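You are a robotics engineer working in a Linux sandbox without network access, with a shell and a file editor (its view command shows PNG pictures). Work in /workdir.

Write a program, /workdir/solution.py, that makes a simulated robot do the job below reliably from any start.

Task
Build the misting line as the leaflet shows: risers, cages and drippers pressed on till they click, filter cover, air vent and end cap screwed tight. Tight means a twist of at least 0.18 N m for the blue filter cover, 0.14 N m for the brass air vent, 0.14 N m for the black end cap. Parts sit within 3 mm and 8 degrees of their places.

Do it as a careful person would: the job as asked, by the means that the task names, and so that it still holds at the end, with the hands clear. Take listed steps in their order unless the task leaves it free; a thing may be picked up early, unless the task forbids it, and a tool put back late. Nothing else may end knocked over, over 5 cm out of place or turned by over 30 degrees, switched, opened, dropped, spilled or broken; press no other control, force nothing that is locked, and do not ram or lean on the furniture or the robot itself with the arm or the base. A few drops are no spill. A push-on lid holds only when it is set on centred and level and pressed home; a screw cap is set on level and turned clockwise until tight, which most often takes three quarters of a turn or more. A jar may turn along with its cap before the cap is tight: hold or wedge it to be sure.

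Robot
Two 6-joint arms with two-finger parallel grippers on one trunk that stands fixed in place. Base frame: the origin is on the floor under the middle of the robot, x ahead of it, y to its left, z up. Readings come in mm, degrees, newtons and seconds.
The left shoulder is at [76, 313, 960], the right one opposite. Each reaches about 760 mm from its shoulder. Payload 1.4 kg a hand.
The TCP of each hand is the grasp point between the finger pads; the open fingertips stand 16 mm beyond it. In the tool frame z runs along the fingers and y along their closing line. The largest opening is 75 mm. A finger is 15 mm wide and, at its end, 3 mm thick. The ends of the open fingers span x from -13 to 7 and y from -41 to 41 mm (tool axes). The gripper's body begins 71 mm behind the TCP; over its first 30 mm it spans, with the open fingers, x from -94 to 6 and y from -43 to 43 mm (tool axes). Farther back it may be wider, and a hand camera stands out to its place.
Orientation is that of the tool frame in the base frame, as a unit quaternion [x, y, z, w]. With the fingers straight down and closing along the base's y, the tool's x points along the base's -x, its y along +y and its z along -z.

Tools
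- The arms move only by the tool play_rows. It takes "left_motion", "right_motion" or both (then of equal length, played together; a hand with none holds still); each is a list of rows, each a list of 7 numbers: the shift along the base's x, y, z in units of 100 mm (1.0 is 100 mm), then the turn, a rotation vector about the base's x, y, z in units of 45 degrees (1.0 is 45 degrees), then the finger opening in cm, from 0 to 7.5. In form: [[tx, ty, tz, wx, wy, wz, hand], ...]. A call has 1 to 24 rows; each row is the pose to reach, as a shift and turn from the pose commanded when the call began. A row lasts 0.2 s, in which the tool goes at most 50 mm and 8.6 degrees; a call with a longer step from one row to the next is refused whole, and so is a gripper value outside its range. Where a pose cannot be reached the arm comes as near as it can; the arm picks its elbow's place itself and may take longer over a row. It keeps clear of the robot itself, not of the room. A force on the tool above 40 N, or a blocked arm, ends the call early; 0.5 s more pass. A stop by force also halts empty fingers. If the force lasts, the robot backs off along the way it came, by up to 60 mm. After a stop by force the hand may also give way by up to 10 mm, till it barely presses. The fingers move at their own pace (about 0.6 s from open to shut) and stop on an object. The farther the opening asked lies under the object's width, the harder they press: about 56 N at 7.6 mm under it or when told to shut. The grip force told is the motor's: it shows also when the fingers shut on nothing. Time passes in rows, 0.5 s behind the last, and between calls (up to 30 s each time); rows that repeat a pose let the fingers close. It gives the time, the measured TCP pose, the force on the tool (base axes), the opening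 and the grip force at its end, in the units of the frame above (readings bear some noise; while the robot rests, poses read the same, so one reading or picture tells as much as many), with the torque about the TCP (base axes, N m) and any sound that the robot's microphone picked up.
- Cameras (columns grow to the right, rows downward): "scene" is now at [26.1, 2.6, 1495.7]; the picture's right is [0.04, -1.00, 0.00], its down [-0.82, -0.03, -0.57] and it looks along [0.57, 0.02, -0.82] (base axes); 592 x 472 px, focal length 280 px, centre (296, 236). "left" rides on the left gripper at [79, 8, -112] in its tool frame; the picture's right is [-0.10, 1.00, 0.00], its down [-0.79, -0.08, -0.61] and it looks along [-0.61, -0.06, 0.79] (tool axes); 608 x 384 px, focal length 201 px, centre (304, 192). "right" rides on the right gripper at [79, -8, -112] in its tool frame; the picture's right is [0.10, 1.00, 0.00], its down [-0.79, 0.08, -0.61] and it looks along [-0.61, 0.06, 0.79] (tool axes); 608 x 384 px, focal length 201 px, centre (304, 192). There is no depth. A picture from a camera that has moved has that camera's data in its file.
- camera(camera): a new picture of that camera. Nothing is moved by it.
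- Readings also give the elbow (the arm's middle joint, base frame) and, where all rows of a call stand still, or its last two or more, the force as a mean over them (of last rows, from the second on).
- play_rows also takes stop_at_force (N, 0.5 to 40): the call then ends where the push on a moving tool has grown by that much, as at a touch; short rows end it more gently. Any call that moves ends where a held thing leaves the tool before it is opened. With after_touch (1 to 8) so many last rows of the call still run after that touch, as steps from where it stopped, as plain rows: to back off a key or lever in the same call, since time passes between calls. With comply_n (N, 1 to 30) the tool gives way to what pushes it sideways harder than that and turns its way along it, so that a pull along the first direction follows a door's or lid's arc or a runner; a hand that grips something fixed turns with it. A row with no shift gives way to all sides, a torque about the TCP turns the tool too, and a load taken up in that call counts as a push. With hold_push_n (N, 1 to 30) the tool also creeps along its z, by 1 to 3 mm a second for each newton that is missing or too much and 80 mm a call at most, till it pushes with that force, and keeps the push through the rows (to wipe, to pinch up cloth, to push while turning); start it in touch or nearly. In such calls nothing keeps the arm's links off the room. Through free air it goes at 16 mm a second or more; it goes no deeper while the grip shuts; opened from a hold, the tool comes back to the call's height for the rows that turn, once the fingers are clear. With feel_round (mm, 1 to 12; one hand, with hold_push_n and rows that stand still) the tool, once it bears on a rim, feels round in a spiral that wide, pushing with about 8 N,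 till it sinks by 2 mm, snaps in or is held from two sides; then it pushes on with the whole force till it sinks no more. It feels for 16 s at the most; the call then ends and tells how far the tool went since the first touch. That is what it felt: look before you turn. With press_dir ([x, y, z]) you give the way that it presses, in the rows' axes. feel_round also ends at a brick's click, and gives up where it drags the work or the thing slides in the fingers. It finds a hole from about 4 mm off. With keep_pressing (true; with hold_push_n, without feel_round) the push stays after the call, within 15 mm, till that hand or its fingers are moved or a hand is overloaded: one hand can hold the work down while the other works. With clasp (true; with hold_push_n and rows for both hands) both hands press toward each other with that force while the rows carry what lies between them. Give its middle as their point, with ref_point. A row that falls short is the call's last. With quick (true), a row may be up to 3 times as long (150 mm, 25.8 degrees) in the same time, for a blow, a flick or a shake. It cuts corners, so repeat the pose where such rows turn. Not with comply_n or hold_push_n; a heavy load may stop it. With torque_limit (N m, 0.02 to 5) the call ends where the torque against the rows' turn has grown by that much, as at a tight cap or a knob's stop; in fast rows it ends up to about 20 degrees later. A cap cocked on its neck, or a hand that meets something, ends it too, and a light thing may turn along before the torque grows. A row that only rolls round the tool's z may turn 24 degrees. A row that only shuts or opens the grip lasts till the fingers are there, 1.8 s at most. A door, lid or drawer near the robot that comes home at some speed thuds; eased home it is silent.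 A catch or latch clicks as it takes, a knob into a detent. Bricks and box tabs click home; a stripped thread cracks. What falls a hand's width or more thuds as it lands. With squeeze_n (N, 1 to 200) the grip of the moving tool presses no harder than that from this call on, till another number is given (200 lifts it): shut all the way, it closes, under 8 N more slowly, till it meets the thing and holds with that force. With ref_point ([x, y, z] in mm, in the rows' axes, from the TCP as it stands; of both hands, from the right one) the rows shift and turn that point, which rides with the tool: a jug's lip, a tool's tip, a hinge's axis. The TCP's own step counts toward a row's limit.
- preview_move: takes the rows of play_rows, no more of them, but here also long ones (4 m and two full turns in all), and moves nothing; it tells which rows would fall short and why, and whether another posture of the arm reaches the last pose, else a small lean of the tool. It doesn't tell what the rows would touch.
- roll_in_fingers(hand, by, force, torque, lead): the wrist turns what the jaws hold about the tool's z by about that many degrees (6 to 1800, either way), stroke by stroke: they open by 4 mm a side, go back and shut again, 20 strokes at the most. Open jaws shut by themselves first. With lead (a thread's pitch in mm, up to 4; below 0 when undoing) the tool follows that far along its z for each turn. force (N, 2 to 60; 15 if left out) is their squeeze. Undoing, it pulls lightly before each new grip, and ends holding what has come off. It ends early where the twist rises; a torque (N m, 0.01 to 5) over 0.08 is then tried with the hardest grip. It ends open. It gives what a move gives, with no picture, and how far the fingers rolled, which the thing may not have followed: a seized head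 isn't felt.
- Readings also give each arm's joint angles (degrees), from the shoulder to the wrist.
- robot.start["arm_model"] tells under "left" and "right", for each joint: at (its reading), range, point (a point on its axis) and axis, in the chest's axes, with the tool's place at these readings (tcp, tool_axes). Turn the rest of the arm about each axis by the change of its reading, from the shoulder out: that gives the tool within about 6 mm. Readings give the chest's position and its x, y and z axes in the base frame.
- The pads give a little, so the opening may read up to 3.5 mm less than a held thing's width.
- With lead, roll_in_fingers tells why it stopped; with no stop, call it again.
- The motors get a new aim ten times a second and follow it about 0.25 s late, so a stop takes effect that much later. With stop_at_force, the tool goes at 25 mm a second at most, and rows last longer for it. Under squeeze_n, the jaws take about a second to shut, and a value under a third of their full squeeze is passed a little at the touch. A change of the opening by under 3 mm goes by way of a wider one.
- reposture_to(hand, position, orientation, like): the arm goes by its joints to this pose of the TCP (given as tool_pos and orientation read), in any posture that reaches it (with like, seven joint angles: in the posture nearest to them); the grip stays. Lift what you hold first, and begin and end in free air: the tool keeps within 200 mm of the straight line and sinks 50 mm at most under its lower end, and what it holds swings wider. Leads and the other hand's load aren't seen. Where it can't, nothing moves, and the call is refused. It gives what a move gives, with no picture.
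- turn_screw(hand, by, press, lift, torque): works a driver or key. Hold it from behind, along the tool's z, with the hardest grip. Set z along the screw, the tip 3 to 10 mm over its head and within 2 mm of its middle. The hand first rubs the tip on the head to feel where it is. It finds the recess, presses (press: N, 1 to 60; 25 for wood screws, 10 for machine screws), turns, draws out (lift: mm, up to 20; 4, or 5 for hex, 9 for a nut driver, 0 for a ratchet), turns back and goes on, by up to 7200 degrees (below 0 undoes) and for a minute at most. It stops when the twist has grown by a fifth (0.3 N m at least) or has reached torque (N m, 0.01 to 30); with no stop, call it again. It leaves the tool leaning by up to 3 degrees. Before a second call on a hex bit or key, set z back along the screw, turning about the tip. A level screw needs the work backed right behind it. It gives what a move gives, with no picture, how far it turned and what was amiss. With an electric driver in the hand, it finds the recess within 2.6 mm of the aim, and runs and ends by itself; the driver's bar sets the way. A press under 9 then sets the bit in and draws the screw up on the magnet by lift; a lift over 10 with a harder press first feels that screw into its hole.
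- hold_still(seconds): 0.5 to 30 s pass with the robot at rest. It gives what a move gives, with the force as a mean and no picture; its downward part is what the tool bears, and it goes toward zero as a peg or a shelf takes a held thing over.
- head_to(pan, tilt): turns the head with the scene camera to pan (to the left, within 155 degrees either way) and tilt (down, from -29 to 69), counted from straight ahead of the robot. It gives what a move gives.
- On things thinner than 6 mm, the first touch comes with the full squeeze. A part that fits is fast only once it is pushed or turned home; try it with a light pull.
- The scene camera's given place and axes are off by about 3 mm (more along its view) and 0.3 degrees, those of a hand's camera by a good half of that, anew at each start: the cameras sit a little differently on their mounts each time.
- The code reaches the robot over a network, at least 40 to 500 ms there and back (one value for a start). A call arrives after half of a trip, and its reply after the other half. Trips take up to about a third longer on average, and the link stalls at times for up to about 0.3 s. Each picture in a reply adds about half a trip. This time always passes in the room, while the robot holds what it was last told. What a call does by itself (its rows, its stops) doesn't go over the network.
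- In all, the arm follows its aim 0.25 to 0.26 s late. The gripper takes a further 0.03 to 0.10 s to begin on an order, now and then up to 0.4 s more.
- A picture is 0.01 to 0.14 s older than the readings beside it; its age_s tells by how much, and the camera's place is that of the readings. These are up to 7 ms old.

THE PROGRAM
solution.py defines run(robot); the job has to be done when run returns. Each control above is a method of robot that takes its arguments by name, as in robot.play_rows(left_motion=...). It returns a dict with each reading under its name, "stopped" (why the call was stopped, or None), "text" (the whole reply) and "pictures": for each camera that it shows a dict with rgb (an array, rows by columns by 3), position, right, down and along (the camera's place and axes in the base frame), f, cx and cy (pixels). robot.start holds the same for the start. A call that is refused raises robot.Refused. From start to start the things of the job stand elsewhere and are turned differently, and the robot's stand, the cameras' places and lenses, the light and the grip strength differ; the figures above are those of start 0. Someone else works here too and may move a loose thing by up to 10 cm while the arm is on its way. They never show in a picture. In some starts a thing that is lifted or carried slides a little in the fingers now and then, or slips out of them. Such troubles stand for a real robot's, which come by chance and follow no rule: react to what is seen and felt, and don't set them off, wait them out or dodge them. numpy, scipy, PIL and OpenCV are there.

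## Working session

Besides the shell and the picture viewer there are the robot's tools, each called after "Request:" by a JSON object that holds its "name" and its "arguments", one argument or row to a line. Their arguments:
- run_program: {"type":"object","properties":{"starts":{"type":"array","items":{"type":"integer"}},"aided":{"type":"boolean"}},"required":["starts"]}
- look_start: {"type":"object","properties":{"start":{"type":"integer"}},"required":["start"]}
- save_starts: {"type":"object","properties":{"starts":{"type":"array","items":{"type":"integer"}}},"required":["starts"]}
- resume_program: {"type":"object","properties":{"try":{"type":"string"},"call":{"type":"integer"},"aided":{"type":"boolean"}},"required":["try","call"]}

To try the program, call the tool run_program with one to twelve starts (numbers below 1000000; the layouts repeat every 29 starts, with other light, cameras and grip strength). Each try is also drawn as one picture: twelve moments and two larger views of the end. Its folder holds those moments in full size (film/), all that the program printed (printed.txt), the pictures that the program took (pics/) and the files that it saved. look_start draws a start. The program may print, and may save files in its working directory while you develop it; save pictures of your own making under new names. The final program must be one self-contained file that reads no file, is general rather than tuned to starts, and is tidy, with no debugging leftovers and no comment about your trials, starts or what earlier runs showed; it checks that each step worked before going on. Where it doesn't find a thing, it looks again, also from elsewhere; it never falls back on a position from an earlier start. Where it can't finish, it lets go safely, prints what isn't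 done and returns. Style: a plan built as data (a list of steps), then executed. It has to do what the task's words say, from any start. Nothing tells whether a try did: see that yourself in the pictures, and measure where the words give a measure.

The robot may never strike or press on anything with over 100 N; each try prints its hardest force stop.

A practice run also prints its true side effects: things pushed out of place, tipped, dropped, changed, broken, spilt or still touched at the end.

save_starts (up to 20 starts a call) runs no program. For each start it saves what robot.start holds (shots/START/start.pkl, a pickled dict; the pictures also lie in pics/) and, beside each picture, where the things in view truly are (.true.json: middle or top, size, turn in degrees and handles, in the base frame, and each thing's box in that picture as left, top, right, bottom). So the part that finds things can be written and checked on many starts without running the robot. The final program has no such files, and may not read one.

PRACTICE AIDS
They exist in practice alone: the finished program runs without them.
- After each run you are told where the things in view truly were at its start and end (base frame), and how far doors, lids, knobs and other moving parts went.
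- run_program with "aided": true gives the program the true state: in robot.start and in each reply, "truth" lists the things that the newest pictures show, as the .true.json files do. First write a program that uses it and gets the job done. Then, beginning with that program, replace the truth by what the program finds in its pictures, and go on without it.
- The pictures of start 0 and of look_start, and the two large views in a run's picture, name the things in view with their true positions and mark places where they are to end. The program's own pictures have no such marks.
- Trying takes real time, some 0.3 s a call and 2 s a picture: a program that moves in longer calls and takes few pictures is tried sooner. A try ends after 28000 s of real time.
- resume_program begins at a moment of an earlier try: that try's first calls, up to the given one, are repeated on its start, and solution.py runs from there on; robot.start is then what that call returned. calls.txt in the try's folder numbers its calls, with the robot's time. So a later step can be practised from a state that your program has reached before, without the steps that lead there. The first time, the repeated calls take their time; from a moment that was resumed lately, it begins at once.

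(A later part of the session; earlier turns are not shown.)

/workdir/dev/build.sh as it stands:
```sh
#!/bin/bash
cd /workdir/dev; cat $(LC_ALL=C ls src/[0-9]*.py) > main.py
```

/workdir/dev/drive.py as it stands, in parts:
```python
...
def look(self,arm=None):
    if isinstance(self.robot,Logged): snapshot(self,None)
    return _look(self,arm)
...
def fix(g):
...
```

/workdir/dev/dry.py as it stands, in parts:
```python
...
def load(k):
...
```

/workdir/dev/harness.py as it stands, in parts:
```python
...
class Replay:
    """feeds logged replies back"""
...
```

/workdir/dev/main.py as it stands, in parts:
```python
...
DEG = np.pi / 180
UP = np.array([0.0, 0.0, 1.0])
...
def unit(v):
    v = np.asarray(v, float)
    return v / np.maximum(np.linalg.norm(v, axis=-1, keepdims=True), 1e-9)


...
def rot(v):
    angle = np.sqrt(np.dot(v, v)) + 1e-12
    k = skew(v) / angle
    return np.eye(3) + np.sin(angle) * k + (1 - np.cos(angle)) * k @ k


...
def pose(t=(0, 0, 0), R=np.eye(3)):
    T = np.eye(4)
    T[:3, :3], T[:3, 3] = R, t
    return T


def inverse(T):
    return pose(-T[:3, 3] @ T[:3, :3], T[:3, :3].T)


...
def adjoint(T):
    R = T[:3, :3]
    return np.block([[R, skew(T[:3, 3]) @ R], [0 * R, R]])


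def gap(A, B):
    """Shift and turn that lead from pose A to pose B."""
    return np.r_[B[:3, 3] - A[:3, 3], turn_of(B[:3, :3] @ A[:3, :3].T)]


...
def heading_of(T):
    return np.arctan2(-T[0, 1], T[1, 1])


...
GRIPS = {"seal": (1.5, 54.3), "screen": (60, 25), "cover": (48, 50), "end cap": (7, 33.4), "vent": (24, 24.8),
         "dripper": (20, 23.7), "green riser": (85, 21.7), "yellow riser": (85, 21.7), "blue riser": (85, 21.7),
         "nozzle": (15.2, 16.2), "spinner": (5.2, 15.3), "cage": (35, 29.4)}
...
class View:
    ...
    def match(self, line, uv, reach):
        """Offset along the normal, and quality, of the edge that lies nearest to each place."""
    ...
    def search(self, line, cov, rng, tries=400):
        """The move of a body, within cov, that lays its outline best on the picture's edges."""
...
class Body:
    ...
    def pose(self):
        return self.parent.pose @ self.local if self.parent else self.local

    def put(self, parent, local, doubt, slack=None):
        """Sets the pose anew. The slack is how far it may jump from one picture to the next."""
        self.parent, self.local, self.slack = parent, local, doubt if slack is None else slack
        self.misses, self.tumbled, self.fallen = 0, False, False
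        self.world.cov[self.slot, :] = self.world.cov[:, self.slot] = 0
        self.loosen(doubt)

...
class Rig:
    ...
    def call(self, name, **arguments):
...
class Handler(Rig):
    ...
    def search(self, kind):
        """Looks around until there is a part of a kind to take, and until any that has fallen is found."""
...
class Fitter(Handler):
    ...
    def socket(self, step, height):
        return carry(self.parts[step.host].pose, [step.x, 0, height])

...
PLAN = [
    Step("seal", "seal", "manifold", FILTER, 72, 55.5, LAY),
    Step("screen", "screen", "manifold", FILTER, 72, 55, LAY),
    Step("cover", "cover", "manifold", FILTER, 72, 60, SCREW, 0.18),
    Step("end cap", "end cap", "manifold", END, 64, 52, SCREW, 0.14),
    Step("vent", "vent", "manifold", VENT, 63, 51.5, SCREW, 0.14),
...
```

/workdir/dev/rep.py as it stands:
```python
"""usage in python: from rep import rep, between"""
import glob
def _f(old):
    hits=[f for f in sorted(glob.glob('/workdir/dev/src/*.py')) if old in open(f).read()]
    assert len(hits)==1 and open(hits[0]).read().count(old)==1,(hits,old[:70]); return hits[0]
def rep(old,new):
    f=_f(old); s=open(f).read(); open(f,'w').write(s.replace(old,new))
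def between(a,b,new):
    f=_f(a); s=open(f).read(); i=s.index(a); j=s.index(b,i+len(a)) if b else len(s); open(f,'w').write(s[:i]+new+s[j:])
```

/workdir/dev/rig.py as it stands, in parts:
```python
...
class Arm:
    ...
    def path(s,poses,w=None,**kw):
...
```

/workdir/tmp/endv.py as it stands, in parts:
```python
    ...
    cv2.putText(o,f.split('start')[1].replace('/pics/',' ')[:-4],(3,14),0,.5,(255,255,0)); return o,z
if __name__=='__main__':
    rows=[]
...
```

```bash
cd /workdir && sed -n '/^class View/,$p' dev/src/3_vision.py; grep -n "def spread" -A6 dev/src/1_geometry.py; grep -n "PINCH =" dev/src/*.py
```

```text
class View:
    """A picture, with its colours balanced on the table's top."""

    def __init__(self, picture, camera):
        self.camera, self.pose, self.f = camera, camera.pose, picture["f"]
        self.centre = np.array([picture["cx"], picture["cy"]]) - 0.5
        self.corner = np.array(picture["rgb"].shape[1::-1]) - 1
        self.rgb = self.balanced(np.asarray(picture["rgb"], np.float32))
        self.light = cv2.GaussianBlur((self.rgb / 255) ** 2.2, (0, 0), 0.6)
        self.slopes, self.solids = {}, []

    def balanced(self, rgb):
        tone = np.log((rgb[2::4, 2::4] + 1) / TABLE_TOP)
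        rays = self.rays(np.argwhere(tone[..., 0] < np.inf)[:, ::-1] * 4 + 2).reshape(tone.shape)
        floor = self.pose[:3, 3] + rays * (TABLE - self.pose[2, 3]) / np.minimum(rays[..., 2:], -0.01)
        table = (np.abs(floor[..., :2] - [550, 0]) < [200, 500]).all(2)
        gain = np.zeros(3)
        for tint, bright in ((0.35, 0.55), (0.15, 0.4), (0.09, 0.35)):
            plain = table & (np.ptp(tone - gain, axis=2) < tint) & (np.abs((tone - gain).mean(2)) < bright)
            gain = np.median(tone[plain], axis=0) if plain.sum() > 60 else gain
        near = cv2.GaussianBlur(np.dstack([(tone - gain) * plain[..., None], plain]), (0, 0), 5)
        gain = gain + near[..., :3] / (near[..., 3:] + 0.03)
        return rgb * cv2.resize(np.exp(-gain).astype(np.float32), rgb.shape[1::-1])

    def project(self, points):
        c = (points - self.pose[:3, 3]) @ self.pose[:3, :3]
        return c[..., :2] / np.maximum(c[..., 2:], 1) * self.f + self.centre, c[..., 2]

    def shows(self, points):
        uv, ahead = self.project(points)
        return (ahead > 20).all() and (uv > 0).all() and (uv < self.corner).all()

    def rays(self, uv):
        return unit(np.c_[(uv - self.centre) / self.f, np.ones(len(uv))]) @ self.pose[:3, :3].T

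    def slope(self, points, T):
        """Pixels that points move by, for a small shift and turn of the frame T."""
        c = carry(inverse(self.pose), points)
        lens = np.concatenate([np.broadcast_to(np.eye(2), (len(c), 2, 2)), -(c[:, :2] / c[:, 2:])[:, :, None]], 2)
        shift = lens * (self.f / c[:, 2, None, None]) @ self.pose[:3, :3].T @ T[:3, :3]
        return np.concatenate([shift, np.cross(carry(inverse(T), points)[:, None], shift)], 2)

    def match(self, line, uv, reach):
        """Offset along the normal, and quality, of the edge that lies nearest to each place."""
        s = np.arange(-reach - 0.5, reach + 0.6, 0.5)
        at, along = uv[:, None] + s[:, None] * line.normal[:, None], line.normal[:, None, ::-1] * [1, -1]
        light = sum(cv2.remap(self.light, (at + k * along).astype(np.float32), None, cv2.INTER_CUBIC,
                              borderMode=cv2.BORDER_REPLICATE) for k in (-1, 0, 1))
        light = np.maximum(light / 3, 1e-5)
        seen, wanted = 255 * light ** (1 / 2.2) @ CHANNELS.T, line.step @ CHANNELS.T
        quality = likeness(seen[:, 2:] - seen[:, :-2], wanted[:, None], 0.12)
        edge = np.einsum("nsc,nc->ns", light[:, 2:] - light[:, :-2], wanted @ CHANNELS / (light.mean(1) + 0.01) ** 0.55)
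        peak = (edge[:, 1:-1] >= edge[:, :-2]) & (edge[:, 1:-1] > edge[:, 2:])
        rank = peak * quality[:, 1:-1] * np.exp(-1.4 * (s[2:-2] / reach) ** 2)
        i, j = np.arange(len(uv)), rank.argmax(1) + 1
        a, b, c = edge[i, j - 1], edge[i, j], edge[i, j + 1]
        offset = s[j + 1] + 0.25 * np.clip((a - c) / np.minimum(a - 2 * b + c, -1e-9), -1, 1)
        before, after = light[i, j - 1].mean(1), light[i, j + 3].mean(1)
        bloom = 0.3 * (after - before) / (after + before)       # bright things look larger than they are
        return offset + bloom, quality[i, j] * (rank.max(1) > 0.02)

    def search(self, line, cov, rng, tries=400):
        """The move of a body, within cov, that lays its outline best on the picture's edges."""
        some = rng.permutation(len(line.uv))[:250]
        uv, normal, wanted = line.uv[some], line.normal[some].astype(np.float32), line.step[some] @ CHANNELS.T
        values, vectors = np.linalg.eigh(cov)
        root = vectors * np.sqrt(np.abs(values))
        slope = (line.slope[some] @ root).reshape(-1, 6).T
        blur = np.sqrt((slope ** 2).sum() / len(uv)) / 2
        best, width = np.zeros((1, 6)), 1.3
        for count in (tries, tries // 2, tries // 3, tries // 4):
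            z = np.vstack([best, best[rng.integers(len(best), size=count)] + width * rng.normal(size=(count, 6))])
            x, y = np.clip(uv + 0.5 + (z @ slope).reshape(len(z), -1, 2), 0, self.corner).astype(int).transpose(2, 0, 1)
            both = self.gradients(int(np.clip(blur * width, 1, 4)))[y, x]
            across = both[..., :3] * normal[:, :1] + both[..., 3:] * normal[:, 1:]
            fits = likeness(across, wanted.astype(np.float32), 0.15, np.linalg.norm(both, axis=2))
            best, width = z[np.argsort(0.002 * (z * z).sum(1) - fits.mean(1))[:6]], width * 0.42
        return root @ best[0]

    def gradients(self, blur):
        if blur not in self.slopes:
            down, right = np.gradient(cv2.GaussianBlur(self.rgb @ CHANNELS.T, (0, 0), blur) * 2 * blur, axis=(0, 1))
            self.slopes[blur] = np.dstack([right, down])
        return self.slopes[blur]

    def settle(self, line, twist, cov):
        """Fits a body's outline from a first guess; also tells how much the picture knows of its pose."""
        rows = np.einsum("nk,nkj->nj", line.normal, line.slope)
        rows = np.c_[rows, 0.15 * line.side, 0.06 * line.normal]    # the whole outline may be swollen or displaced
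        prior = np.eye(9)
        prior[:6, :6] = np.linalg.inv(cov + spread(0.02, 0.02, 0.02, 0.02))
        x = np.r_[twist, 0, 0, 0]
        for reach, tolerance in ((2.5, 1.2), (2, 0.7), (1.5, 0.5), (1.5, 0.4)):
            shift = line.slope @ x[:6]
            offset, quality = self.match(line, line.uv + shift, reach)
            offset += (shift * line.normal).sum(1)
            for _ in range(2):
                weight = quality / (1 + ((offset - rows @ x) / tolerance / 1.5) ** 2) ** 2
                weight *= min(1, 120 / (weight.sum() + 1)) / 0.35 ** 2
                info, pull = rows.T * weight @ rows, rows.T * weight @ offset
                x = np.linalg.solve(info + prior, pull)
        close = np.minimum(quality / 0.5, 1) * np.exp(-((offset - rows @ x) / 0.8) ** 2)
        through = info[:6, 6:] @ np.linalg.inv(info[6:, 6:] + np.eye(3))
        return Fit(close @ contrast(line) / (contrast(line).sum() + 100), x[:6],
                   info[:6, :6] - through @ info[6:, :6], pull[:6] - through @ pull[6:])

    def fit(self, line, cov, rng, enough=0.62):
        best = self.settle(line, np.zeros(6), cov)
        if best.score < enough:
            best = max(best, self.settle(line, self.search(line, cov, rng), cov), key=lambda fit: fit.score)
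        return best


def contrast(line):
    return np.minimum(np.linalg.norm(line.step, axis=1), 70)


def likeness(seen, wanted, share, strength=None):
    """0 to 1: how well a colour gradient agrees with the expected step."""
    size = np.linalg.norm(wanted, axis=-1)
    along = np.maximum((seen * wanted).sum(-1) / size, 0)
    strength = np.linalg.norm(seen, axis=-1) if strength is None else strength
    return (along / (strength + 2)) ** 2 * np.tanh(along / (4 + share * size))


def nearness(rgb, colour, luma=0.3, chroma=None):
    """0 to 1 for each pixel: how near it is to the colour."""
    colour = np.log(np.add(colour, 12, dtype=np.float32))
    d = np.log(rgb + 12) - colour
    mean, chroma = d.mean(-1), chroma or 0.08 + 0.45 * colour.std(-1)
    return np.exp(-0.5 * (((d - mean[..., None]) ** 2).sum(-1) / chroma ** 2 + (mean / luma) ** 2))


def resemblance(rgb, colour):
    """0 to 1 for each pixel: how much more it looks like the colour than like the table."""
    near = nearness(rgb, colour)
    return near / (near + nearness(rgb, TABLE_TOP, 0.25, 0.06) + 0.15)


def cast(solids, eye, rays):
    """Distance, number and colour of the first of the solids, (pieces, pose), that each ray meets."""
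    depth = np.where(rays[:, 2] < -0.02, (TABLE - eye[2]) / np.minimum(rays[:, 2], -0.02), 1e4)
    who, rgb = np.full(len(rays), -1), np.tile(np.array(TABLE_TOP, float), (len(rays), 1))
    for number, (pieces, T) in enumerate(solids):
        o, d = carry(inverse(T), eye), rays @ T[:3, :3]
        for piece in pieces:
            to = piece.middle - o
            clear = to @ to - piece.size ** 2
            near = np.flatnonzero(d @ to > (np.sqrt(clear) if clear > 0 else -np.inf))
            if len(near):
                t, colour, normal = piece.hit(o, d[near])
                first = t < depth[near]
                near = near[first]
                depth[near], who[near] = t[first], number
                rgb[near] = colour[first] * (0.72 + piece.sky * normal[first] @ T[2, :3])[:, None]
    return depth, who, rgb


def outlines(view, solids, numbers):
    """For each numbered solid, the Outline that the view should show, or None."""
    eye, points, tangents, owner = view.pose[:3, 3], [np.zeros((0, 3))], [np.zeros((0, 3))], []
    for number in numbers:
        pieces, T = solids[number]
        o = carry(inverse(T), eye)
        for piece in pieces:
            distance = max(np.linalg.norm(piece.middle - o) - piece.size / 2, 40)
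            step = np.clip(piece.size * view.f / distance / 6, 1.2, 3.5) * distance / view.f
            for p, t in piece.outline(o, step):
                points.append(carry(T, p))
                tangents.append(t @ T[:3, :3].T)
                owner += [number] * len(p)
    points, tangents, owner = np.vstack(points), np.vstack(tangents), np.array(owner, int)
    uv, ahead = view.project(points)
    keep = (ahead > 20) & (uv > 4).all(1) & (uv < view.corner - 4).all(1)
    points, tangents, owner, uv = points[keep], tangents[keep], owner[keep], uv[keep]
    normal = unit(view.project(points + 0.01 * tangents)[0] - uv)[:, ::-1] * [-1, 1]
    across = uv + np.array([-1.6, -0.4, 0.4, 1.6])[:, None, None] * normal
    depth, who, rgb = (a.reshape(4, len(uv), *a.shape[1:]) for a in cast(solids, eye, view.rays(across.reshape(-1, 2))))
    distance, step = np.linalg.norm(points - eye, axis=1), rgb[2] - rgb[1]
    size, crowd = np.linalg.norm(step, axis=1), np.linalg.norm(rgb[[0, 3]] - rgb[[1, 2]], axis=2).max(0)
    side = 1.0 * (who[1] == owner) - (who[2] == owner)
    clean = ((np.abs(depth[1:3].min(0) - distance) < 2 + 0.03 * distance) & (who[1:3] == owner).any(0)
             & (size > np.where(side, 14, 0.33 * np.linalg.norm(rgb[1:3], axis=2).max(0))) & (crowd < 0.45 * size))
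    clean &= ~((who[1:3] != owner) & np.isin(who[1:3], FINGERS)).any(0)
    found = []
    for number in numbers:
        k = clean & (owner == number)
        found.append(Outline(uv[k], normal[k], step[k], side[k], view.slope(points[k], solids[number][1]))
                     if k.sum() >= 8 else None)
    return found


99:def spread(level, height, lean, yaw=0.0):
100-    """The covariance of a pose, from deviations in mm and degrees."""
101-    return np.diag([level, level, height, lean * DEG, lean * DEG, yaw * DEG]) ** 2
102-
103-
104-# ---------------------------------------------------------------- solids
105-
dev/src/2_kit.py:84:PINCH = np.array([2.5, 0, 13])      # in the tool's frame
```

```bash
cd /workdir/dev && cat harness.py | head -60; ls ../runs/049_start5041/state | wc -l; ls ../runs/049_start5041/state | sort -n | tail -30 | tr '\n' ' '; sed -n 1,70p drive.py
```

```text
"""dev only: logs calls, saves states"""
import sys,pickle,time,os,traceback,re
sys.path.insert(0,'/workdir/dev')
import numpy as np
np.set_printoptions(suppress=True,linewidth=200,precision=2,legacy='1.25')
import main
class Logged:
    def __init__(s,robot,n=0): s.r=robot; s.start=robot.start; s.Refused=robot.Refused; s.n=n; s.n0=n; s.last=robot.start; s.f=open('log.pkl','wb'); s.add((s.start,None,n))
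    def add(s,x): pickle.dump(x,s.f); s.f.flush()
    def __getattr__(s,name):
        def f(**kw):
            s.n+=1
            try: rep=getattr(s.r,name)(**kw)
            except s.Refused as e: print('REFUSED',name,e); s.add((name,kw,None)); raise
            s.add((name,kw,rep))
            if 't' in rep: s.last=rep
            return rep
        return f
    def save(s): pass
def loadlog(run):
    f=open(f'/workdir/runs/{run}/log.pkl','rb'); st,items,n0=pickle.load(f)
    if items is None:
        items=[]
        try:
            while 1: items.append(pickle.load(f))
        except (EOFError,pickle.UnpicklingError): pass
    return st,items,n0
def snapshot(obj,tag=''):
    r=obj.robot; obj.robot=None; os.makedirs('state',exist_ok=True)
    try: pickle.dump(obj,open(f'state/{r.n}.pkl','wb'))
    finally: obj.robot=r
    if tag is not None: print(f'## state {r.n} {tag} t={r.last["t"]}')
def restore(robot,run,n):
    obj=pickle.load(open(f'/workdir/runs/{run}/state/{n}.pkl','rb')); obj.robot=Logged(robot,n); return obj
KEYS=('t:','left_','right_','chest','head pan','left joints','right joints','taken')
def extra(rep): return " | ".join(l for l in rep["text"].split("\n") if l and not l.startswith(KEYS+("stops so far","stopped in")))
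class Replay:
    """feeds logged replies back"""
    class Refused(Exception): pass
    class End(Exception): pass
    def __init__(s,run,n=None):
        s.start,s.items,s.n0=loadlog(run); s.n=s.n0 if n is None else n; s.last=s.start
    def __getattr__(s,name):
        def f(**kw):
            if s.n-s.n0>=len(s.items): raise s.End()
            nm,k,rep=s.items[s.n-s.n0]; s.n+=1
            if nm!=name or k.get('camera')!=kw.get('camera'): raise s.End(f'diverged at {s.n}: {nm} vs {name}')
            if 't' in rep: s.last=rep
            return rep
        return f
177
917.pkl 920.pkl 924.pkl 932.pkl 936.pkl 937.pkl 938.pkl 945.pkl 951.pkl 954.pkl 963.pkl 982.pkl 983.pkl 985.pkl 991.pkl 997.pkl 1000.pkl 1005.pkl 1021.pkl 1031.pkl 1032.pkl 1033.pkl 1040.pkl 1045.pkl 1048.pkl 1053.pkl 1068.pkl 1084.pkl 1085.pkl 1087.pkl """dev driver: logs to log.txt, snapshots before each look and step"""
from harness import *
from main import *
LOG=None; G=None
def fmt(v):
    if isinstance(v,Body): return f'{v.kind}:{v.score or 0:.2f}'
    if isinstance(v,np.ndarray): return '['+' '.join(f'{x:.2f}'.rstrip('0').rstrip('.') if abs(x)<.995 else f'{x:.1f}' for x in v.ravel())+']'
    if isinstance(v,(float,np.floating)): return f'{v:.2f}'
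    return str(v)
def note(tag,**k):
    print(f'  [{G.robot.n}] {tag}',' '.join(f'{a}={fmt(b)}' for a,b in k.items() if b is not None and not(isinstance(b,str) and not b)),file=LOG,flush=True)
_look=Rig.look
def look(self,arm=None):
    if isinstance(self.robot,Logged): snapshot(self,None)
    return _look(self,arm)
Rig.look=look
def fix(g):
    g.__class__=Fitter
    if not hasattr(g,'parts'): g.parts={'manifold':g.world.line}
    g.heard=''; g.surveyed=True
    if not hasattr(g,'blocked'): g.blocked=[]
    for a in g.arms:
        if not hasattr(a,'gripped'): a.gripped=a.load and a.load.local
        if not hasattr(a,'lead'): a.lead=np.zeros(6)
        if not hasattr(a,'pinch'): a.pinch=a.width
        a.fingers.pieces,a.rest=hand_shape(a.width)
    for b in g.world.bodies:
        b.pieces=SHAPES[b.kind]
        if not hasattr(b,'home'): b.home=None
        for k,v in (('leeway',0),('fallen',False),('tumbled',False),('lost_at',np.array([550,0,740.]))):
            if not hasattr(b,k): setattr(b,k,v)
    for k in PACKED: g.parts[k]=g.world.of_kind(k)[0]
    for b in g.world.members:
        if isinstance(b,Body) and b.slack is not None and np.ndim(b.slack)==1: b.slack=np.diag(b.slack**2)
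    return g
def begin(robot,state=None):
    global LOG,G
    LOG=open('log.txt','w'); main.note=note
    G=fix(restore(robot,*state)) if state else Fitter(Logged(robot))
    return G
def drive(robot,state=None,steps=None):
    g=begin(robot,state); t0=time.time(); c0=time.process_time()
    try:
        if not state: g.survey(); note('survey',missing=[b.kind for b in g.world.bodies if not b.known])
        for step in PLAN:
            if step.name in g.parts or steps and not any(s in step.name for s in steps) or step.host not in g.parts: continue
            snapshot(g,None); print(f'## {step.name} state {g.robot.n} t={g.robot.last["t"]} real={time.time()-t0:.0f} cpu={time.process_time()-c0:.0f}',file=LOG,flush=True)
            if not g.carry_out(step):
                print('NOT DONE',step.name)
                g.leave()
        snapshot(g,None)
        g.leave()
    except Exception: traceback.print_exc(file=sys.stdout); traceback.print_exc(file=LOG)
    print(f'## end state {g.robot.n} t={g.robot.last["t"]} real={time.time()-t0:.0f} cpu={time.process_time()-c0:.0f}',file=LOG,flush=True)
    g.robot.save()
```

```bash
cd /workdir/dev && ./build.sh >/dev/null; cat > thold.py <<'E'
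"""how far the in-hand estimate is from where the part proves to be when it is pushed home"""
from drive import *
import glob,collections
out=collections.defaultdict(list)
for run in sorted(sum([glob.glob(f'/workdir/runs/{r}_*') for r in sys.argv[1].split(',')],[])):
    if not os.path.exists(run+'/log.txt'): continue
    S=sorted(int(os.path.basename(f)[:-4]) for f in glob.glob(run+'/state/*.pkl')); step=None; helds=[]
    for l in open(run+'/log.txt'):
        m=re.match(r'## (.*) state',l)
        if m: step=next((s for s in PLAN if s.name==m[1]),None); helds=[]
        m=re.match(r'  \[(\d+)\] (\S+) (.*)',l)
        if not m or not step or step.kind not in sys.argv[2].split(','): continue
        n=int(m[1])
        if m[2]=='grip': helds=[]; taps=0
        if m[2]=='rim': taps+=1
        if m[2]=='held': helds.append(n)
        if m[2]=='push' and helds and n-1 in S:
            g=pickle.load(open(f'{run}/state/{n-1}.pkl','rb')); a=next(a for a in g.arms if a.load); p=a.load
            sock=g.socket(step,step.seat); H=rot(UP*heading_of(a.pose))
            e=lambda L:((a.pose@L)[:3,3]-sock)@H
            out[step.kind].append((os.path.basename(run),n,taps,e(a.gripped),e(p.local),np.degrees(gap(a.gripped,p.local)[4]))); helds=[]
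for k,v in out.items():
    G=np.array([r[3] for r in v]); E=np.array([r[4] for r in v])
    print(k,len(v),'gripped mean',G.mean(0),'sd',G.std(0),'| estimate mean',E.mean(0),'sd',E.std(0),'taps',np.bincount([r[2] for r in v]))
    for r in v:
        if abs(r[3][0]-G[:,0].mean())>2 or abs(r[4][0]-E[:,0].mean())>2 or r[2]>2: print('   ',*r[:3],'gripped',r[3].round(1),'est',r[4].round(1),'pitch',round(r[5],1))
E
time python3 thold.py 045,046,047,048,049 spinner,nozzle
```

```text
nozzle 144 gripped mean [-0.09  0.01 -1.33] sd [0.5  0.66 0.73] | estimate mean [ 0.31 -0.02 -1.15] sd [0.49 0.69 0.64] taps [134   9   1]
spinner 147 gripped mean [-0.15 -0.01 -1.57] sd [0.93 0.7  1.1 ] | estimate mean [ 0.09 -0.04 -1.56] sd [0.79 0.69 0.99] taps [138   3   1   2   0   2   0   1]
    045_start3018 939 0 gripped [ 2.6 -0.3  0.2] est [ 2.8 -0.5 -1. ] pitch -6.5
    045_start3034 933 7 gripped [-1.6 -0.  -0.9] est [ 0.4 -0.3 -1.7] pitch 4.1
    047_start4006 878 5 gripped [-4.2 -1.7  6.3] est [ 3.1 -1.8  5. ] pitch 1.1
    047_start4006 898 5 gripped [-4.9 -0.2  5.6] est [ 2.8 -0.4  4.1] pitch -0.8
    047_start4013 884 0 gripped [-0.9  0.3 -3. ] est [-2.   0.3 -5.6] pitch -1.6
    047_start4022 879 3 gripped [ 0.3  0.6 -1.6] est [ 0.7  0.5 -1.5] pitch 0.1
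    047_start4024 841 3 gripped [ 0.5  0.9 -1.4] est [ 0.7  0.7 -1.2] pitch 0.3
    048_start5025 842 0 gripped [-2.  -1.2 -2.4] est [-1.9 -1.2 -1.9] pitch -0.3
    049_start5043 944 0 gripped [-2.2  0.5 -1.3] est [-0.9  0.3 -1.4] pitch 5.7
real	0m1.457s
user	0m0.974s
sys	0m0.049s
```

```bash
cd /workdir/dev && grep -n "" ../runs/047_start4006/log.txt | sed -n '/## green spinner/,/## yellow spinner/p' | cut -c1-170 | head -60; cat > thold2.py <<'E'
"""open-loop replay of a carry with another slack"""
from drive import *
import glob
def play(kind,along,slide,side,roll,pitch):
    at=adjoint(pose(UP*GRIPS[kind][0])); return at@np.diag([along,side,slide,roll*DEG,pitch*DEG,0])**2@at.T
def replay(run,n0,n1,slack,reset=True):
    g=fix(pickle.load(open(f'/workdir/runs/{run}/state/{n0}.pkl','rb'))); R=g.robot=Replay(run,n0)
    a=next(a for a in g.arms if a.load); p=a.load; p.slack=play(p.kind,*slack); out=[]
    while R.n<n1:
        nm,kw,rep=R.items[R.n-R.n0]
        if nm=='camera':
            g.look(a); d=inverse(a.gripped)@p.local
            out.append(f'{R.n}:{p.score or 0:.2f} x{d[0,3]:.1f} z{d[2,3]:.1f} p{np.degrees(d[0,2]):.0f}')
        else: g.call(nm,**kw)
    return out
if __name__=='__main__':
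    for a in sys.argv[1:]:
        run,n0,n1=a.split(':')
        for slack in ((2.5,2.5,.2,1,6),(1,2.5,.2,1,6),(.5,2.5,.2,1,6),(.5,2.5,.2,1,3)):
            print(run,slack,' | '.join(replay(run,int(n0),int(n1),slack)))
E
```

```text
267:## green spinner state 816 t=1591.2 real=1560 cpu=70
268:  [816] way arm=left cost=0.10 angles=[45.0 -39.2 -19.6] sign=0.71
269:  [819] hover part=spinner:0.83 moved=[0.04 0 0]
270:  [824] around part=spinner:0.66 off=[0.72 -0.37 -1.0]
271:  [825] rest off=[0.38 -0.68 -0.15] elbow=111.60
272:  [826] grip width=13.90
273:  [828] held part=spinner:0.63 width=13.90 shift=[-0.31 0.14 -0.1 -0.26 0.18 0.26]
274:  [831] held part=spinner:0.71 width=13.90 shift=[-0.06 0.01 0.06 -0.11 0.06 0.11]
275:  [834] held part=spinner:0.71 width=13.90 shift=[-1.9 0.21 2.5 -0.14 -0.17 0.14]
276:  [838] rim aim=[0.24 0.36 3.9] nod=[-0.72 0.66 -1.5] at=[1.0 1.1 -2.1] want=[0 0] force=[1.2 0.1 3.2] elbow=69.00
277:  [845] rim aim=[0.82 0.38 2.7] nod=[0.18 0.41 -1.4] at=[0.36 0.52 -2.4] want=[0.3 -0.6] force=[0 0.2 2.3] elbow=68.50
278:  [848] held part=spinner:0.63 width=13.90 shift=[0.19 -0.15 -0.94 -0.35 6.8 0.23]
279:  [854] rim aim=[0.6 0.54 4.6] nod=[-0.06 -0.73 0.09] at=[0.46 -2.0 -1.7] want=[-0.61 -0.42] force=[0 0.1 2.3] elbow=80.40
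280:  [860] rim aim=[0.6 -0.61 4.1] nod=[1.0 -1.2 -0.74] at=[1.6 -1.6 -1.7] want=[-0.63 -0.04] force=[0 -0.2 2.9] elbow=81.80
281:  [863] held part=spinner:0.78 width=13.90 shift=[-2.0 -0.29 4.7 0.11 -5.8 0.04]
282:  [869] rim aim=[0.25 -0.24 5.7] nod=[0.22 -0.21 -1.1] at=[0.34 -0.72 -3.3] want=[-0.92 0.31] force=[-1.6 1.1 1.6] elbow=74.10
283:  [875] in aim=[0.06 -0.24 3.4] nod=[0.16 0.25 2.2] at=[-1.3 0.07 -3.4] want=[0.69 0.12] force=[-0.5 0.9 0.6] elbow=72.90
284:  [878] push n=2 at=[2.1 3.1 6.3] force=[1.1 0 3.5] part=spinner:0.58
285:  [880] push n=4 at=[2.1 3.3 6.0] force=[-0.6 0 6.7] part=spinner:0.61
286:  [880] trouble step=green spinner what=the spinner doesn't go home
287:  [885] held part=spinner:0.77 width=13.90 shift=[0.04 -0.01 -0.09 0.01 -0.22 -0]
288:  [889] held part=spinner:0.37 width=13.90 shift=[0 0 0 -0 0 0]
289:  [895] in aim=[-0.12 -0.48 5.1] nod=[0.29 0.36 -2.3] at=[0.52 -0.14 -3.4] want=[0 0] force=[-1.9 1.4 1.9] elbow=68.80
290:  [898] push n=2 at=[1.9 3.0 6.0] force=[-2.4 0.5 2.7] part=spinner:0.49
291:  [900] push n=4 at=[2.0 3.3 5.9] force=[-1.7 1.0 5.1] part=spinner:0.49
292:  [900] trouble step=green spinner what=the spinner doesn't go home
293:  [903] put back part=spinner:0.68
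294:  [905] held part=spinner:0.68 width=13.90 shift=[0.01 -0.02 -0.03 0.03 -0.06 -0.03]
295:  [921] examine spot=[422.4 -8.4 752.0] views=3 found=True fit=[0.62 1.5 1.4] foot=[422.3 -8.5 750.1] axis=[0.02 0.01 -1.0]
296:  [927] verify scores=[0.85 0.85 0.86] foot=[422.2 -8.6 750.6] axis=[0 -0 -1.0]
297:  [927] way arm=left cost=0.10 angles=[45.0 -40.4 -19.6] sign=0.71
298:  [930] hover part=spinner:0.78 moved=[0.34 0.02 0]
299:  [936] around part=spinner:0.68 off=[1.3 0.39 -1.8]
300:  [939] rest off=[-0.05 0.89 0] elbow=118.90
301:  [940] grip width=13.90
302:  [942] held part=spinner:0.64 width=13.90 shift=[-0.06 -0.03 0.01 0.18 0.53 -0.18]
303:  [945] held part=spinner:0.69 width=13.90 shift=[-0.04 0.1 0.07 -0.25 -0.34 0.25]
304:  [950] held part=spinner:0.34 width=13.90 shift=[-0 0 -0 -0 -0 0]
305:  [954] in aim=[0.83 -0.53 6.3] nod=[-1.1 0.44 -6.1] at=[-1.1 0.44 -6.1] want=[0 0] force=[-1.3 0.2 -0.5] elbow=66.50
306:  [957] push n=2 at=[-0.27 -0.63 -0.56] force=[-1.0 0.1 2.4] part=spinner:0.76
307:  [961] left part=spinner:0.74 at=[-0.04 0.16 -0.15] lean=[-0.45 -2.7]
308:## yellow spinner state 961 t=1806.9 real=1760 cpu=84
```

```bash
cd /workdir/dev && grep -n "" ../runs/045_start3034/log.txt | grep -B14 "\[933\]" | cut -c1-120 | grep "held\|grip\|push"; (python3 thold2.py 047_start4006:827:880 > ../tmp/o1.txt 2>&1 &); python3 thold2.py 045_start3034:$(grep -B24 "\[933\]" ../runs/045_start3034/log.txt | grep -A1 " grip " | tail -1 | sed 's/.*\[\([0-9]*\)\] held.*/\1/' | awk '{print $1-1}'):933; sleep 3; cat ../tmp/o1.txt
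```

```text
283:  [864] held part=spinner:0.83 width=14.00 shift=[0.1 -0.19 0 0.04 0.07 -0.05]
284:  [867] held part=spinner:0.80 width=14.00 shift=[-0.59 -0.13 2.4 0.06 4.6 -0.06]
285:  [873] held part=spinner:0.81 width=14.00 shift=[0.1 0.04 -0.27 -0.06 -0.16 0.09]
288:  [889] held part=spinner:0.82 width=14.00 shift=[-0.06 0.04 0.05 -0.08 -0.1 0.11]
291:  [902] held part=spinner:0.86 width=14.00 shift=[-0.03 0.01 0.01 -0.05 -0.23 0.07]
294:  [918] held part=spinner:0.76 width=14.00 shift=[0.02 -0.01 -0.09 0.01 -0.14 -0.02]
297:  [933] push n=2 at=[0.61 0.85 -0.45] force=[0.1 0.6 2.4] part=spinner:0.77
045_start3034 (2.5, 2.5, 0.2, 1, 6) 864:0.83 x-0.1 z-0.1 p0 | 867:0.80 x2.1 z-1.2 p5 | 873:0.81 x1.8 z-1.1 p5 | 889:0.82 x1.9 z-1.0 p4 | 902:0.83 x1.9 z-1.0 p4 | 918:0.75 x1.9 z-1.0 p4 | 933:0.76 x1.9 z-1.0 p4
045_start3034 (1, 2.5, 0.2, 1, 6) 864:0.83 x-0.1 z-0.1 p0 | 867:0.79 x0.2 z-0.9 p5 | 873:0.79 x0.1 z-0.8 p5 | 889:0.83 x0.2 z-0.8 p5 | 902:0.80 x0.2 z-0.8 p5 | 918:0.71 x0.2 z-0.8 p5 | 933:0.70 x0.3 z-0.8 p5
045_start3034 (0.5, 2.5, 0.2, 1, 6) 864:0.83 x-0.1 z-0.1 p0 | 867:0.78 x-0.2 z-0.8 p6 | 873:0.79 x-0.2 z-0.8 p5 | 889:0.79 x-0.2 z-0.8 p5 | 902:0.80 x-0.1 z-0.7 p5 | 918:0.70 x-0.1 z-0.7 p5 | 933:0.69 x-0.1 z-0.7 p5
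045_start3034 (0.5, 2.5, 0.2, 1, 3) 864:0.83 x-0.1 z-0.1 p0 | 867:0.77 x-0.1 z-0.8 p5 | 873:0.80 x-0.1 z-0.8 p5 | 889:0.82 x-0.0 z-0.7 p4 | 902:0.83 x0.0 z-0.7 p4 | 918:0.77 x0.0 z-0.7 p4 | 933:0.81 x0.1 z-0.7 p4
047_start4006 (2.5, 2.5, 0.2, 1, 6) 828:0.63 x0.2 z0.3 p0 | 831:0.72 x0.3 z0.3 p0 | 834:0.71 x3.2 z-0.1 p0 | 848:0.58 x2.4 z0.4 p7 | 863:0.78 x7.3 z-1.6 p1 | 878:0.53 x7.5 z-1.5 p0 | 880:0.60 x8.0 z-1.6 p-0
047_start4006 (1, 2.5, 0.2, 1, 6) 828:0.63 x0.2 z0.3 p0 | 831:0.72 x0.2 z0.3 p0 | 834:0.56 x0.3 z0.3 p0 | 848:0.32 x0.3 z0.3 p0 | 863:0.76 x0.4 z0.3 p0 | 878:0.61 x0.5 z0.3 p0 | 880:0.61 x0.7 z0.2 p0
047_start4006 (0.5, 2.5, 0.2, 1, 6) 828:0.63 x0.2 z0.3 p0 | 831:0.72 x0.2 z0.3 p0 | 834:0.56 x0.3 z0.3 p0 | 848:0.32 x0.3 z0.3 p0 | 863:0.76 x0.4 z0.3 p0 | 878:0.61 x0.5 z0.3 p0 | 880:0.61 x0.7 z0.2 p0
047_start4006 (0.5, 2.5, 0.2, 1, 3) 828:0.63 x0.2 z0.3 p0 | 831:0.72 x0.2 z0.3 p0 | 834:0.56 x0.3 z0.3 p0 | 848:0.32 x0.3 z0.3 p0 | 863:0.76 x0.4 z0.3 p0 | 878:0.61 x0.5 z0.3 p0 | 880:0.61 x0.7 z0.2 p0
```

```bash
cd /workdir/dev && python3 thold.py 045,046,047,048,049 "seal,screen,cover,vent,end cap,dripper,cage,green riser,yellow riser,blue riser" 2>&1 | cut -c1-170
```

```text
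seal 49 gripped mean [-6.98  1.71  0.2 ] sd [31.42  7.58  8.3 ] | estimate mean [-6.16  1.6   0.04] sd [31.31  7.59  8.3 ] taps [18  4  3  5  3  4  4  1  2  1  0  2  0  0
    045_start3017 46 0 gripped [0.7 0.5 2.3] est [0.9 0.4 2.8] pitch 0.2
    045_start3018 43 0 gripped [1.1 0.3 3. ] est [1.3 0.1 2.4] pitch 0.9
    045_start3020 79 5 gripped [ 0.  -0.7  1.2] est [-0.  -0.8  0.3] pitch 0.6
    045_start3021 66 3 gripped [-0.5  0.4  1.4] est [-0.2  0.3  1.1] pitch 0.3
    045_start3022 106 9 gripped [ 0.3 -0.4  2.9] est [ 1.1 -0.6  2.6] pitch 0.5
    045_start3023 42 0 gripped [-0.5 -0.6  1.5] est [ 0.3 -0.7  1.2] pitch 0.5
    045_start3024 45 0 gripped [-0.2  0.1  3. ] est [ 0.7 -0.1  3.1] pitch -0.1
    045_start3026 74 4 gripped [-1.  -0.1  1.6] est [ 0.8 -0.3  1.3] pitch 0.3
    045_start3027 86 6 gripped [-1.3  0.5  0.7] est [0.2 0.3 0.4] pitch 0.0
    045_start3029 149 14 gripped [-144.1   41.   -40.3] est [-142.7   41.   -40.3] pitch 0.4
    045_start3029 185 0 gripped [-0.7  0.3  1.5] est [0.3 0.2 1.5] pitch 0.4
    045_start3030 43 0 gripped [-1.7 -0.2  1.9] est [-0.1 -0.3  2.2] pitch 0.0
    045_start3034 44 0 gripped [-0.7  0.   2.9] est [-0.3  0.   3. ] pitch 0.2
    047_start4004 58 2 gripped [-0.7  0.6  2.2] est [0.1 0.4 2. ] pitch 0.0
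    047_start4006 47 1 gripped [0.  0.7 2.3] est [0.4 0.6 1.8] pitch 0.3
    047_start4011 72 4 gripped [0.9 0.9 2.1] est [0.4 0.7 0.9] pitch 1.3
    047_start4013 65 3 gripped [-1.5 -0.5  1.2] est [ 0.1 -0.5  1.3] pitch 0.1
    047_start4016 123 11 gripped [-0.3  0.6  1.5] est [0.1 0.5 1.4] pitch 0.4
    047_start4018 52 1 gripped [-1.9  0.2  1.8] est [-0.1  0.1  1.9] pitch 0.7
    047_start4019 65 3 gripped [-0.8 -0.2  2.6] est [ 0.5 -0.3  2.3] pitch 0.4
    047_start4021 66 3 gripped [-0.9  0.9  2.3] est [-0.2  0.8  1.8] pitch 1.0
    047_start4022 78 5 gripped [-0.5 -0.4  1.4] est [ 0.1 -0.6  1.4] pitch 0.4
    047_start4024 50 1 gripped [-1.2 -0.6  2.4] est [ 0.3 -0.7  2.7] pitch -0.1
    047_start4025 42 0 gripped [-0.5  0.3  1.9] est [0.4 0.2 1.8] pitch 0.3
    047_start4026 82 6 gripped [-0.9  0.3  1.4] est [0.2 0.2 1.1] pitch 0.3
    048_start5017 77 5 gripped [-0.8  0.5  1.3] est [0.4 0.3 1.1] pitch 0.1
    048_start5018 44 0 gripped [-0.8  0.8  1.2] est [0.  0.7 0.9] pitch 0.8
    048_start5020 44 0 gripped [-1.5 -0.4  2.7] est [-0.5 -0.6  3.2] pitch 0.5
    048_start5022 61 2 gripped [-0.3  0.   0.8] est [ 0.1 -0.1  0.6] pitch 0.6
    048_start5024 43 0 gripped [-0.1 -0.1  2.4] est [ 0.9 -0.2  1.9] pitch 0.6
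    048_start5025 67 3 gripped [0.  0.1 2.8] est [ 0.6 -0.1  3.4] pitch -0.0
    048_start5027 86 6 gripped [-0.4  0.5  1.1] est [-0.   0.4  0.7] pitch 0.2
    048_start5029 97 7 gripped [-0.9 -0.7  1.6] est [ 0.6 -0.9  1.7] pitch -0.6
    048_start5030 120 11 gripped [-0.5  1.   0.6] est [0.2 0.9 0.5] pitch 0.8
    048_start5032 42 0 gripped [ 0.1 -0.1  2.4] est [ 0.5 -0.   2.1] pitch 0.9
    048_start5035 45 0 gripped [-1.1  0.3  2.8] est [-0.   0.3  3. ] pitch 0.1
    049_start5023 52 1 gripped [-0.1 -0.2  2.9] est [ 0.2 -0.2  2.8] pitch 0.4
    049_start5038 99 8 gripped [-0.2  0.1  2.7] est [0.6 0.  2.4] pitch -0.1
    049_start5039 42 0 gripped [-0.3  1.4  2.5] est [0.8 1.2 2.5] pitch 0.1
    049_start5040 72 4 gripped [0.3 0.5 2.6] est [0.6 0.4 1.5] pitch 0.6
    049_start5041 61 2 gripped [-0.4  0.4  1.8] est [0.7 0.4 1.1] pitch 0.4
    049_start5042 43 0 gripped [-0.5  0.8  1.2] est [0.5 0.6 1.6] pitch 0.3
    049_start5043 96 8 gripped [-1.3 -0.   1.5] est [ 0.  -0.1  1.2] pitch 0.6
    049_start5044 42 0 gripped [-0.8  0.5  0.7] est [-0.4  0.4  0.5] pitch 0.4
    049_start5045 47 0 gripped [-0.7 -0.6  2.4] est [ 0.2 -0.7  2.1] pitch 0.6
    049_start5046 80 5 gripped [-1.  -0.5  1.6] est [ 0.2 -0.7  1.9] pitch 0.6
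    049_start5048 148 14 gripped [-173.1   35.6  -39.5] est [-171.8   35.4  -39.8] pitch 0.4
    049_start5048 180 0 gripped [-0.8  0.1  1.8] est [-0.4 -0.   1.7] pitch 1.0
    049_start5052 90 6 gripped [-0.3  0.2  1.4] est [0.1 0.1 1.3] pitch 0.6
screen 48 gripped mean [-0.21  0.45 -0.64] sd [0.79 0.84 0.51] | estimate mean [-0.17  0.06 -0.5 ] sd [0.49 0.68 0.45] taps [47  1]
    047_start4026 116 0 gripped [ 1.8  0.9 -0.1] est [-0.  -0.4 -0.2] pitch 0.1
cover 48 gripped mean [-0.34  0.03  5.77] sd [0.93 0.61 2.88] | estimate mean [-0.7   0.04  5.35] sd [0.45 0.66 0.5 ] taps [11 23  6  4  3  0  0  1]
    045_start3029 300 7 gripped [-0.5  0.  21.3] est [-0.9 -0.1  5.2] pitch 0.3
    045_start3034 129 3 gripped [-3.5  0.1  4.3] est [-2.   0.3  6. ] pitch -1.1
    047_start4021 150 3 gripped [ 0.1 -0.5  5.8] est [-0.4 -0.5  5.7] pitch 0.6
    047_start4024 137 3 gripped [0.1 0.6 5. ] est [-0.8  0.6  4.9] pitch 0.6
    048_start5023 124 4 gripped [-0.3  0.1  5.6] est [-0.7  0.1  5.1] pitch 0.8
    048_start5029 191 4 gripped [-0.8  0.2  5.4] est [-0.8  0.   5.8] pitch -0.2
    049_start5045 142 4 gripped [-1.  -0.4 12.3] est [-1.  -0.6  7.8] pitch 1.6
    049_start5048 267 3 gripped [-0.1 -0.2  4.8] est [-0.6 -0.5  4.6] pitch 0.7
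end cap 49 gripped mean [-0.52  0.42  5.11] sd [0.64 0.79 0.66] | estimate mean [-0.69  0.47  5.53] sd [0.68 0.78 0.54] taps [44  4  1]
    049_start5041 269 0 gripped [0.8 1.  6.7] est [1.7 1.  4.9] pitch 3.1
vent 48 gripped mean [-0.39 -0.05  5.35] sd [0.83 0.66 0.72] | estimate mean [-0.45 -0.09  5.58] sd [0.48 0.69 0.41] taps [47  1]
    047_start4021 399 0 gripped [2.  0.3 4.8] est [0.6 0.2 5.1] pitch 0.6
    048_start5018 380 0 gripped [2.  0.8 6.8] est [0.5 0.8 5.8] pitch 0.4
```

```bash
cd /workdir/dev && python3 - <<'E'
from rep import rep
rep('''        def play(slide, side, roll, pitch):
            at_pinch = adjoint(pose(UP * GRIPS[part.kind][0]))
            return at_pinch @ np.diag([slide, side, slide, roll * DEG, pitch * DEG, 0]) ** 2 @ at_pinch.T

        if canted:
            part.put(self, local, play(1.5, 1.5, 5, 5), play(3, 3, 12, 12))
        else:
            up = unit(local[:3, 2] * [1, 0, 1])
            part.put(self, pose(local[:3, 3] * [1, 0, 1], np.c_[np.cross([0, 1, 0], up), [0, 1, 0], up]),
                     play(0.6, 0.25, 1.0, 1.5), play(2.5, 0.2, 1.0, 6))
''','''        def play(ahead, side, down, roll, pitch):
            at_pinch = adjoint(pose(UP * GRIPS[part.kind][0]))
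            return at_pinch @ np.diag([ahead, side, down, roll * DEG, pitch * DEG, 0]) ** 2 @ at_pinch.T

        if canted:
            part.put(self, local, play(1.5, 1.5, 1.5, 5, 5), play(3, 3, 3, 12, 12))
        else:
            up = unit(local[:3, 2] * [1, 0, 1])
            faint = part.kind == "spinner"      # too small and pale for a picture to tell how far off it is
            part.put(self, pose(local[:3, 3] * [1, 0, 1], np.c_[np.cross([0, 1, 0], up), [0, 1, 0], up]),
                     play(0.6, 0.25, 0.6, 1, 1.5), play(0.7, 0.2, 2.5, 1, 3) if faint else play(2.5, 0.2, 2.5, 1, 6))
''')
E
./build.sh; cat > thold3.py <<'E'
from thold2 import *
jobs=[]
for run in sorted(sum([glob.glob(f'/workdir/runs/{r}_*') for r in sys.argv[1].split(',')],[])):
    if not os.path.exists(run+'/log.txt'): continue
    first=None; big=False
    for l in open(run+'/log.txt'):
        m=re.match(r'  \[(\d+)\] (\S+) (.*)',l)
        if not m: continue
        if m[2]=='grip': first=None; big=False
        if m[2]=='held' and 'spinner' in l:
            first=first or int(m[1]); s=np.array(re.search(r'shift=\[(.*)\]',l)[1].split(),float)
            big|=np.linalg.norm(s[:3])>1.5 or np.linalg.norm(s[3:])>4
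        if m[2]=='push' and first and big: jobs.append((os.path.basename(run),first-1,int(m[1]))); first=None
for j in jobs[int(sys.argv[2])::2]:
    for slack in ((2.5,2.5,.2,1,6),(.7,2.5,.2,1,3)): print(j[0],slack[0],' | '.join(replay(*j,slack)),flush=True)
E
(python3 thold3.py 045,047,048,049 0 > ../tmp/o1.txt 2>&1 &); timeout 200 python3 thold3.py 045,047,048,049 1 | cut -c1-200; sleep 4; cut -c1-200 ../tmp/o1.txt
```

```text
045_start3021 2.5 849:0.70 x0.0 z-0.1 p0 | 852:0.89 x0.2 z-0.2 p0 | 860:0.75 x0.8 z0.1 p5 | 868:0.63 x0.8 z0.1 p5
045_start3021 0.7 849:0.70 x0.0 z-0.1 p0 | 852:0.89 x0.2 z-0.2 p0 | 860:0.75 x0.1 z0.3 p4 | 868:0.65 x0.1 z0.2 p4
045_start3030 2.5 775:0.58 x0.0 z-0.1 p-0 | 778:0.81 x0.0 z-0.0 p-0 | 782:0.61 x-1.1 z-0.2 p-6 | 790:0.58 x-2.4 z0.0 p-2
045_start3030 0.7 775:0.58 x0.0 z-0.1 p-0 | 778:0.81 x0.0 z-0.0 p-0 | 782:0.44 x-0.0 z-0.0 p-0 | 790:0.68 x-0.0 z-0.1 p0
045_start3034 2.5 864:0.83 x-0.1 z-0.1 p0 | 867:0.80 x2.1 z-1.2 p5 | 873:0.81 x1.8 z-1.1 p5 | 889:0.82 x1.9 z-1.0 p4 | 902:0.83 x1.9 z-1.0 p4 | 918:0.75 x1.9 z-1.0 p4 | 933:0.76 x1.9 z-1.0 p4
045_start3034 0.7 864:0.83 x-0.1 z-0.1 p0 | 867:0.78 x0.1 z-0.8 p5 | 873:0.81 x0.1 z-0.8 p4 | 889:0.85 x0.2 z-0.8 p4 | 902:0.85 x0.3 z-0.8 p4 | 918:0.76 x0.4 z-0.8 p4 | 933:0.77 x0.4 z-0.7 p4
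047_start4006 2.5 885:0.77 x7.7 z-1.5 p-1 | 889:0.37 x7.7 z-1.5 p-1 | 898:0.48 x7.8 z-1.5 p-1
047_start4006 0.7 885:0.77 x7.7 z-1.5 p-1 | 889:0.37 x7.7 z-1.5 p-1 | 898:0.48 x7.8 z-1.5 p-1
047_start4024 2.5 766:0.67 x0.2 z0.8 p0 | 769:0.73 x0.2 z0.8 p0 | 775:0.19 x0.2 z0.8 p0 | 776:0.19 x0.2 z0.8 p0 | 783:0.68 x0.2 z0.8 p0
047_start4024 0.7 766:0.67 x0.2 z0.8 p0 | 769:0.73 x0.2 z0.8 p0 | 775:0.19 x0.2 z0.8 p0 | 776:0.19 x0.2 z0.8 p0 | 783:0.68 x0.2 z0.8 p0
047_start4026 2.5 825:0.70 x0.1 z0.0 p0 | 828:0.69 x0.1 z0.0 p-0 | 837:0.61 x0.3 z0.5 p7 | 846:0.57 x0.1 z0.6 p7
047_start4026 0.7 825:0.70 x0.1 z0.0 p0 | 828:0.69 x0.1 z0.0 p-0 | 837:0.59 x-0.2 z0.6 p6 | 846:0.82 x-0.2 z0.6 p6
048_start5029 2.5 846:0.63 x0.1 z-0.1 p-0 | 849:0.72 x0.1 z-0.1 p0 | 853:0.61 x2.3 z-0.2 p6 | 862:0.84 x2.5 z-0.3 p6
048_start5029 0.7 846:0.63 x0.1 z-0.1 p-0 | 849:0.72 x0.1 z-0.1 p0 | 853:0.60 x0.2 z0.4 p5 | 862:0.76 x0.4 z0.2 p6
045_start3018 2.5 920:0.66 x-0.3 z-0.6 p-0 | 923:0.56 x-0.2 z-0.6 p-0 | 931:0.61 x0.2 z-1.2 p-6 | 939:0.49 x2.0 z-1.4 p-5
045_start3018 0.7 920:0.66 x-0.3 z-0.6 p-0 | 923:0.56 x-0.2 z-0.6 p-0 | 931:0.59 x0.1 z-1.1 p-5 | 939:0.46 x-0.0 z-1.1 p-5
045_start3029 2.5 1076:0.50 x0.1 z0.6 p0 | 1079:0.85 x0.2 z0.6 p-0 | 1087:0.64 x0.1 z0.1 p-5 | 1095:0.49 x-2.2 z0.2 p-4
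045_start3029 0.7 1076:0.50 x0.1 z0.6 p0 | 1079:0.85 x0.2 z0.6 p-0 | 1087:0.63 x0.5 z0.1 p-5 | 1095:0.56 x-0.1 z-0.3 p-2
045_start3030 2.5 839:0.64 x-0.0 z-0.1 p-0 | 842:0.81 x-0.1 z-0.2 p1 | 850:0.58 x0.0 z0.2 p8 | 857:0.68 x-1.5 z0.8 p8
045_start3030 0.7 839:0.64 x-0.0 z-0.1 p-0 | 842:0.81 x-0.1 z-0.2 p1 | 850:0.38 x-0.1 z-0.2 p1 | 857:0.70 x-0.2 z-0.2 p1
047_start4006 2.5 828:0.63 x0.2 z0.3 p0 | 831:0.72 x0.3 z0.3 p0 | 834:0.71 x3.2 z-0.1 p0 | 848:0.58 x2.4 z0.4 p7 | 863:0.78 x7.3 z-1.6 p1 | 878:0.53 x7.5 z-1.5 p0
047_start4006 0.7 828:0.63 x0.2 z0.3 p0 | 831:0.72 x0.2 z0.3 p0 | 834:0.56 x0.3 z0.3 p0 | 848:0.32 x0.3 z0.3 p0 | 863:0.76 x0.4 z0.3 p0 | 878:0.61 x0.5 z0.3 p0
047_start4013 2.5 865:0.67 x0.1 z0.1 p0 | 868:0.73 x-0.0 z0.1 p1 | 875:0.24 x-0.0 z0.1 p1 | 876:0.23 x-0.0 z0.1 p1 | 884:0.60 x-0.0 z0.1 p0
047_start4013 0.7 865:0.67 x0.1 z0.1 p0 | 868:0.73 x-0.0 z0.1 p1 | 875:0.24 x-0.0 z0.1 p1 | 876:0.23 x-0.0 z0.1 p1 | 884:0.60 x-0.0 z0.1 p0
047_start4024 2.5 859:0.67 x0.1 z0.7 p1 | 862:0.84 x1.7 z-0.1 p6 | 869:0.85 x1.7 z-0.1 p5 | 882:0.82 x0.8 z-0.4 p2
047_start4024 0.7 859:0.67 x0.1 z0.7 p1 | 862:0.71 x0.1 z0.7 p1 | 869:0.70 x0.1 z0.6 p1 | 882:0.70 x0.1 z0.6 p1
048_start5025 2.5 859:0.85 x0.0 z0.3 p1 | 862:0.72 x-0.0 z0.2 p1 | 868:0.69 x-0.5 z0.8 p7 | 876:0.54 x0.1 z0.6 p7
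048_start5025 0.7 859:0.85 x0.0 z0.3 p1 | 862:0.72 x-0.0 z0.2 p1 | 868:0.66 x-0.4 z0.8 p6 | 876:0.64 x-0.3 z0.4 p3
049_start5043 2.5 929:0.71 x0.1 z0.4 p0 | 932:0.64 x0.1 z0.4 p1 | 936:0.76 x1.2 z-0.3 p6 | 944:0.65 x1.6 z-0.4 p6
049_start5043 0.7 929:0.71 x0.1 z0.4 p0 | 932:0.64 x0.1 z0.4 p1 | 936:0.62 x0.2 z0.4 p1 | 944:0.65 x0.2 z0.3 p2
```

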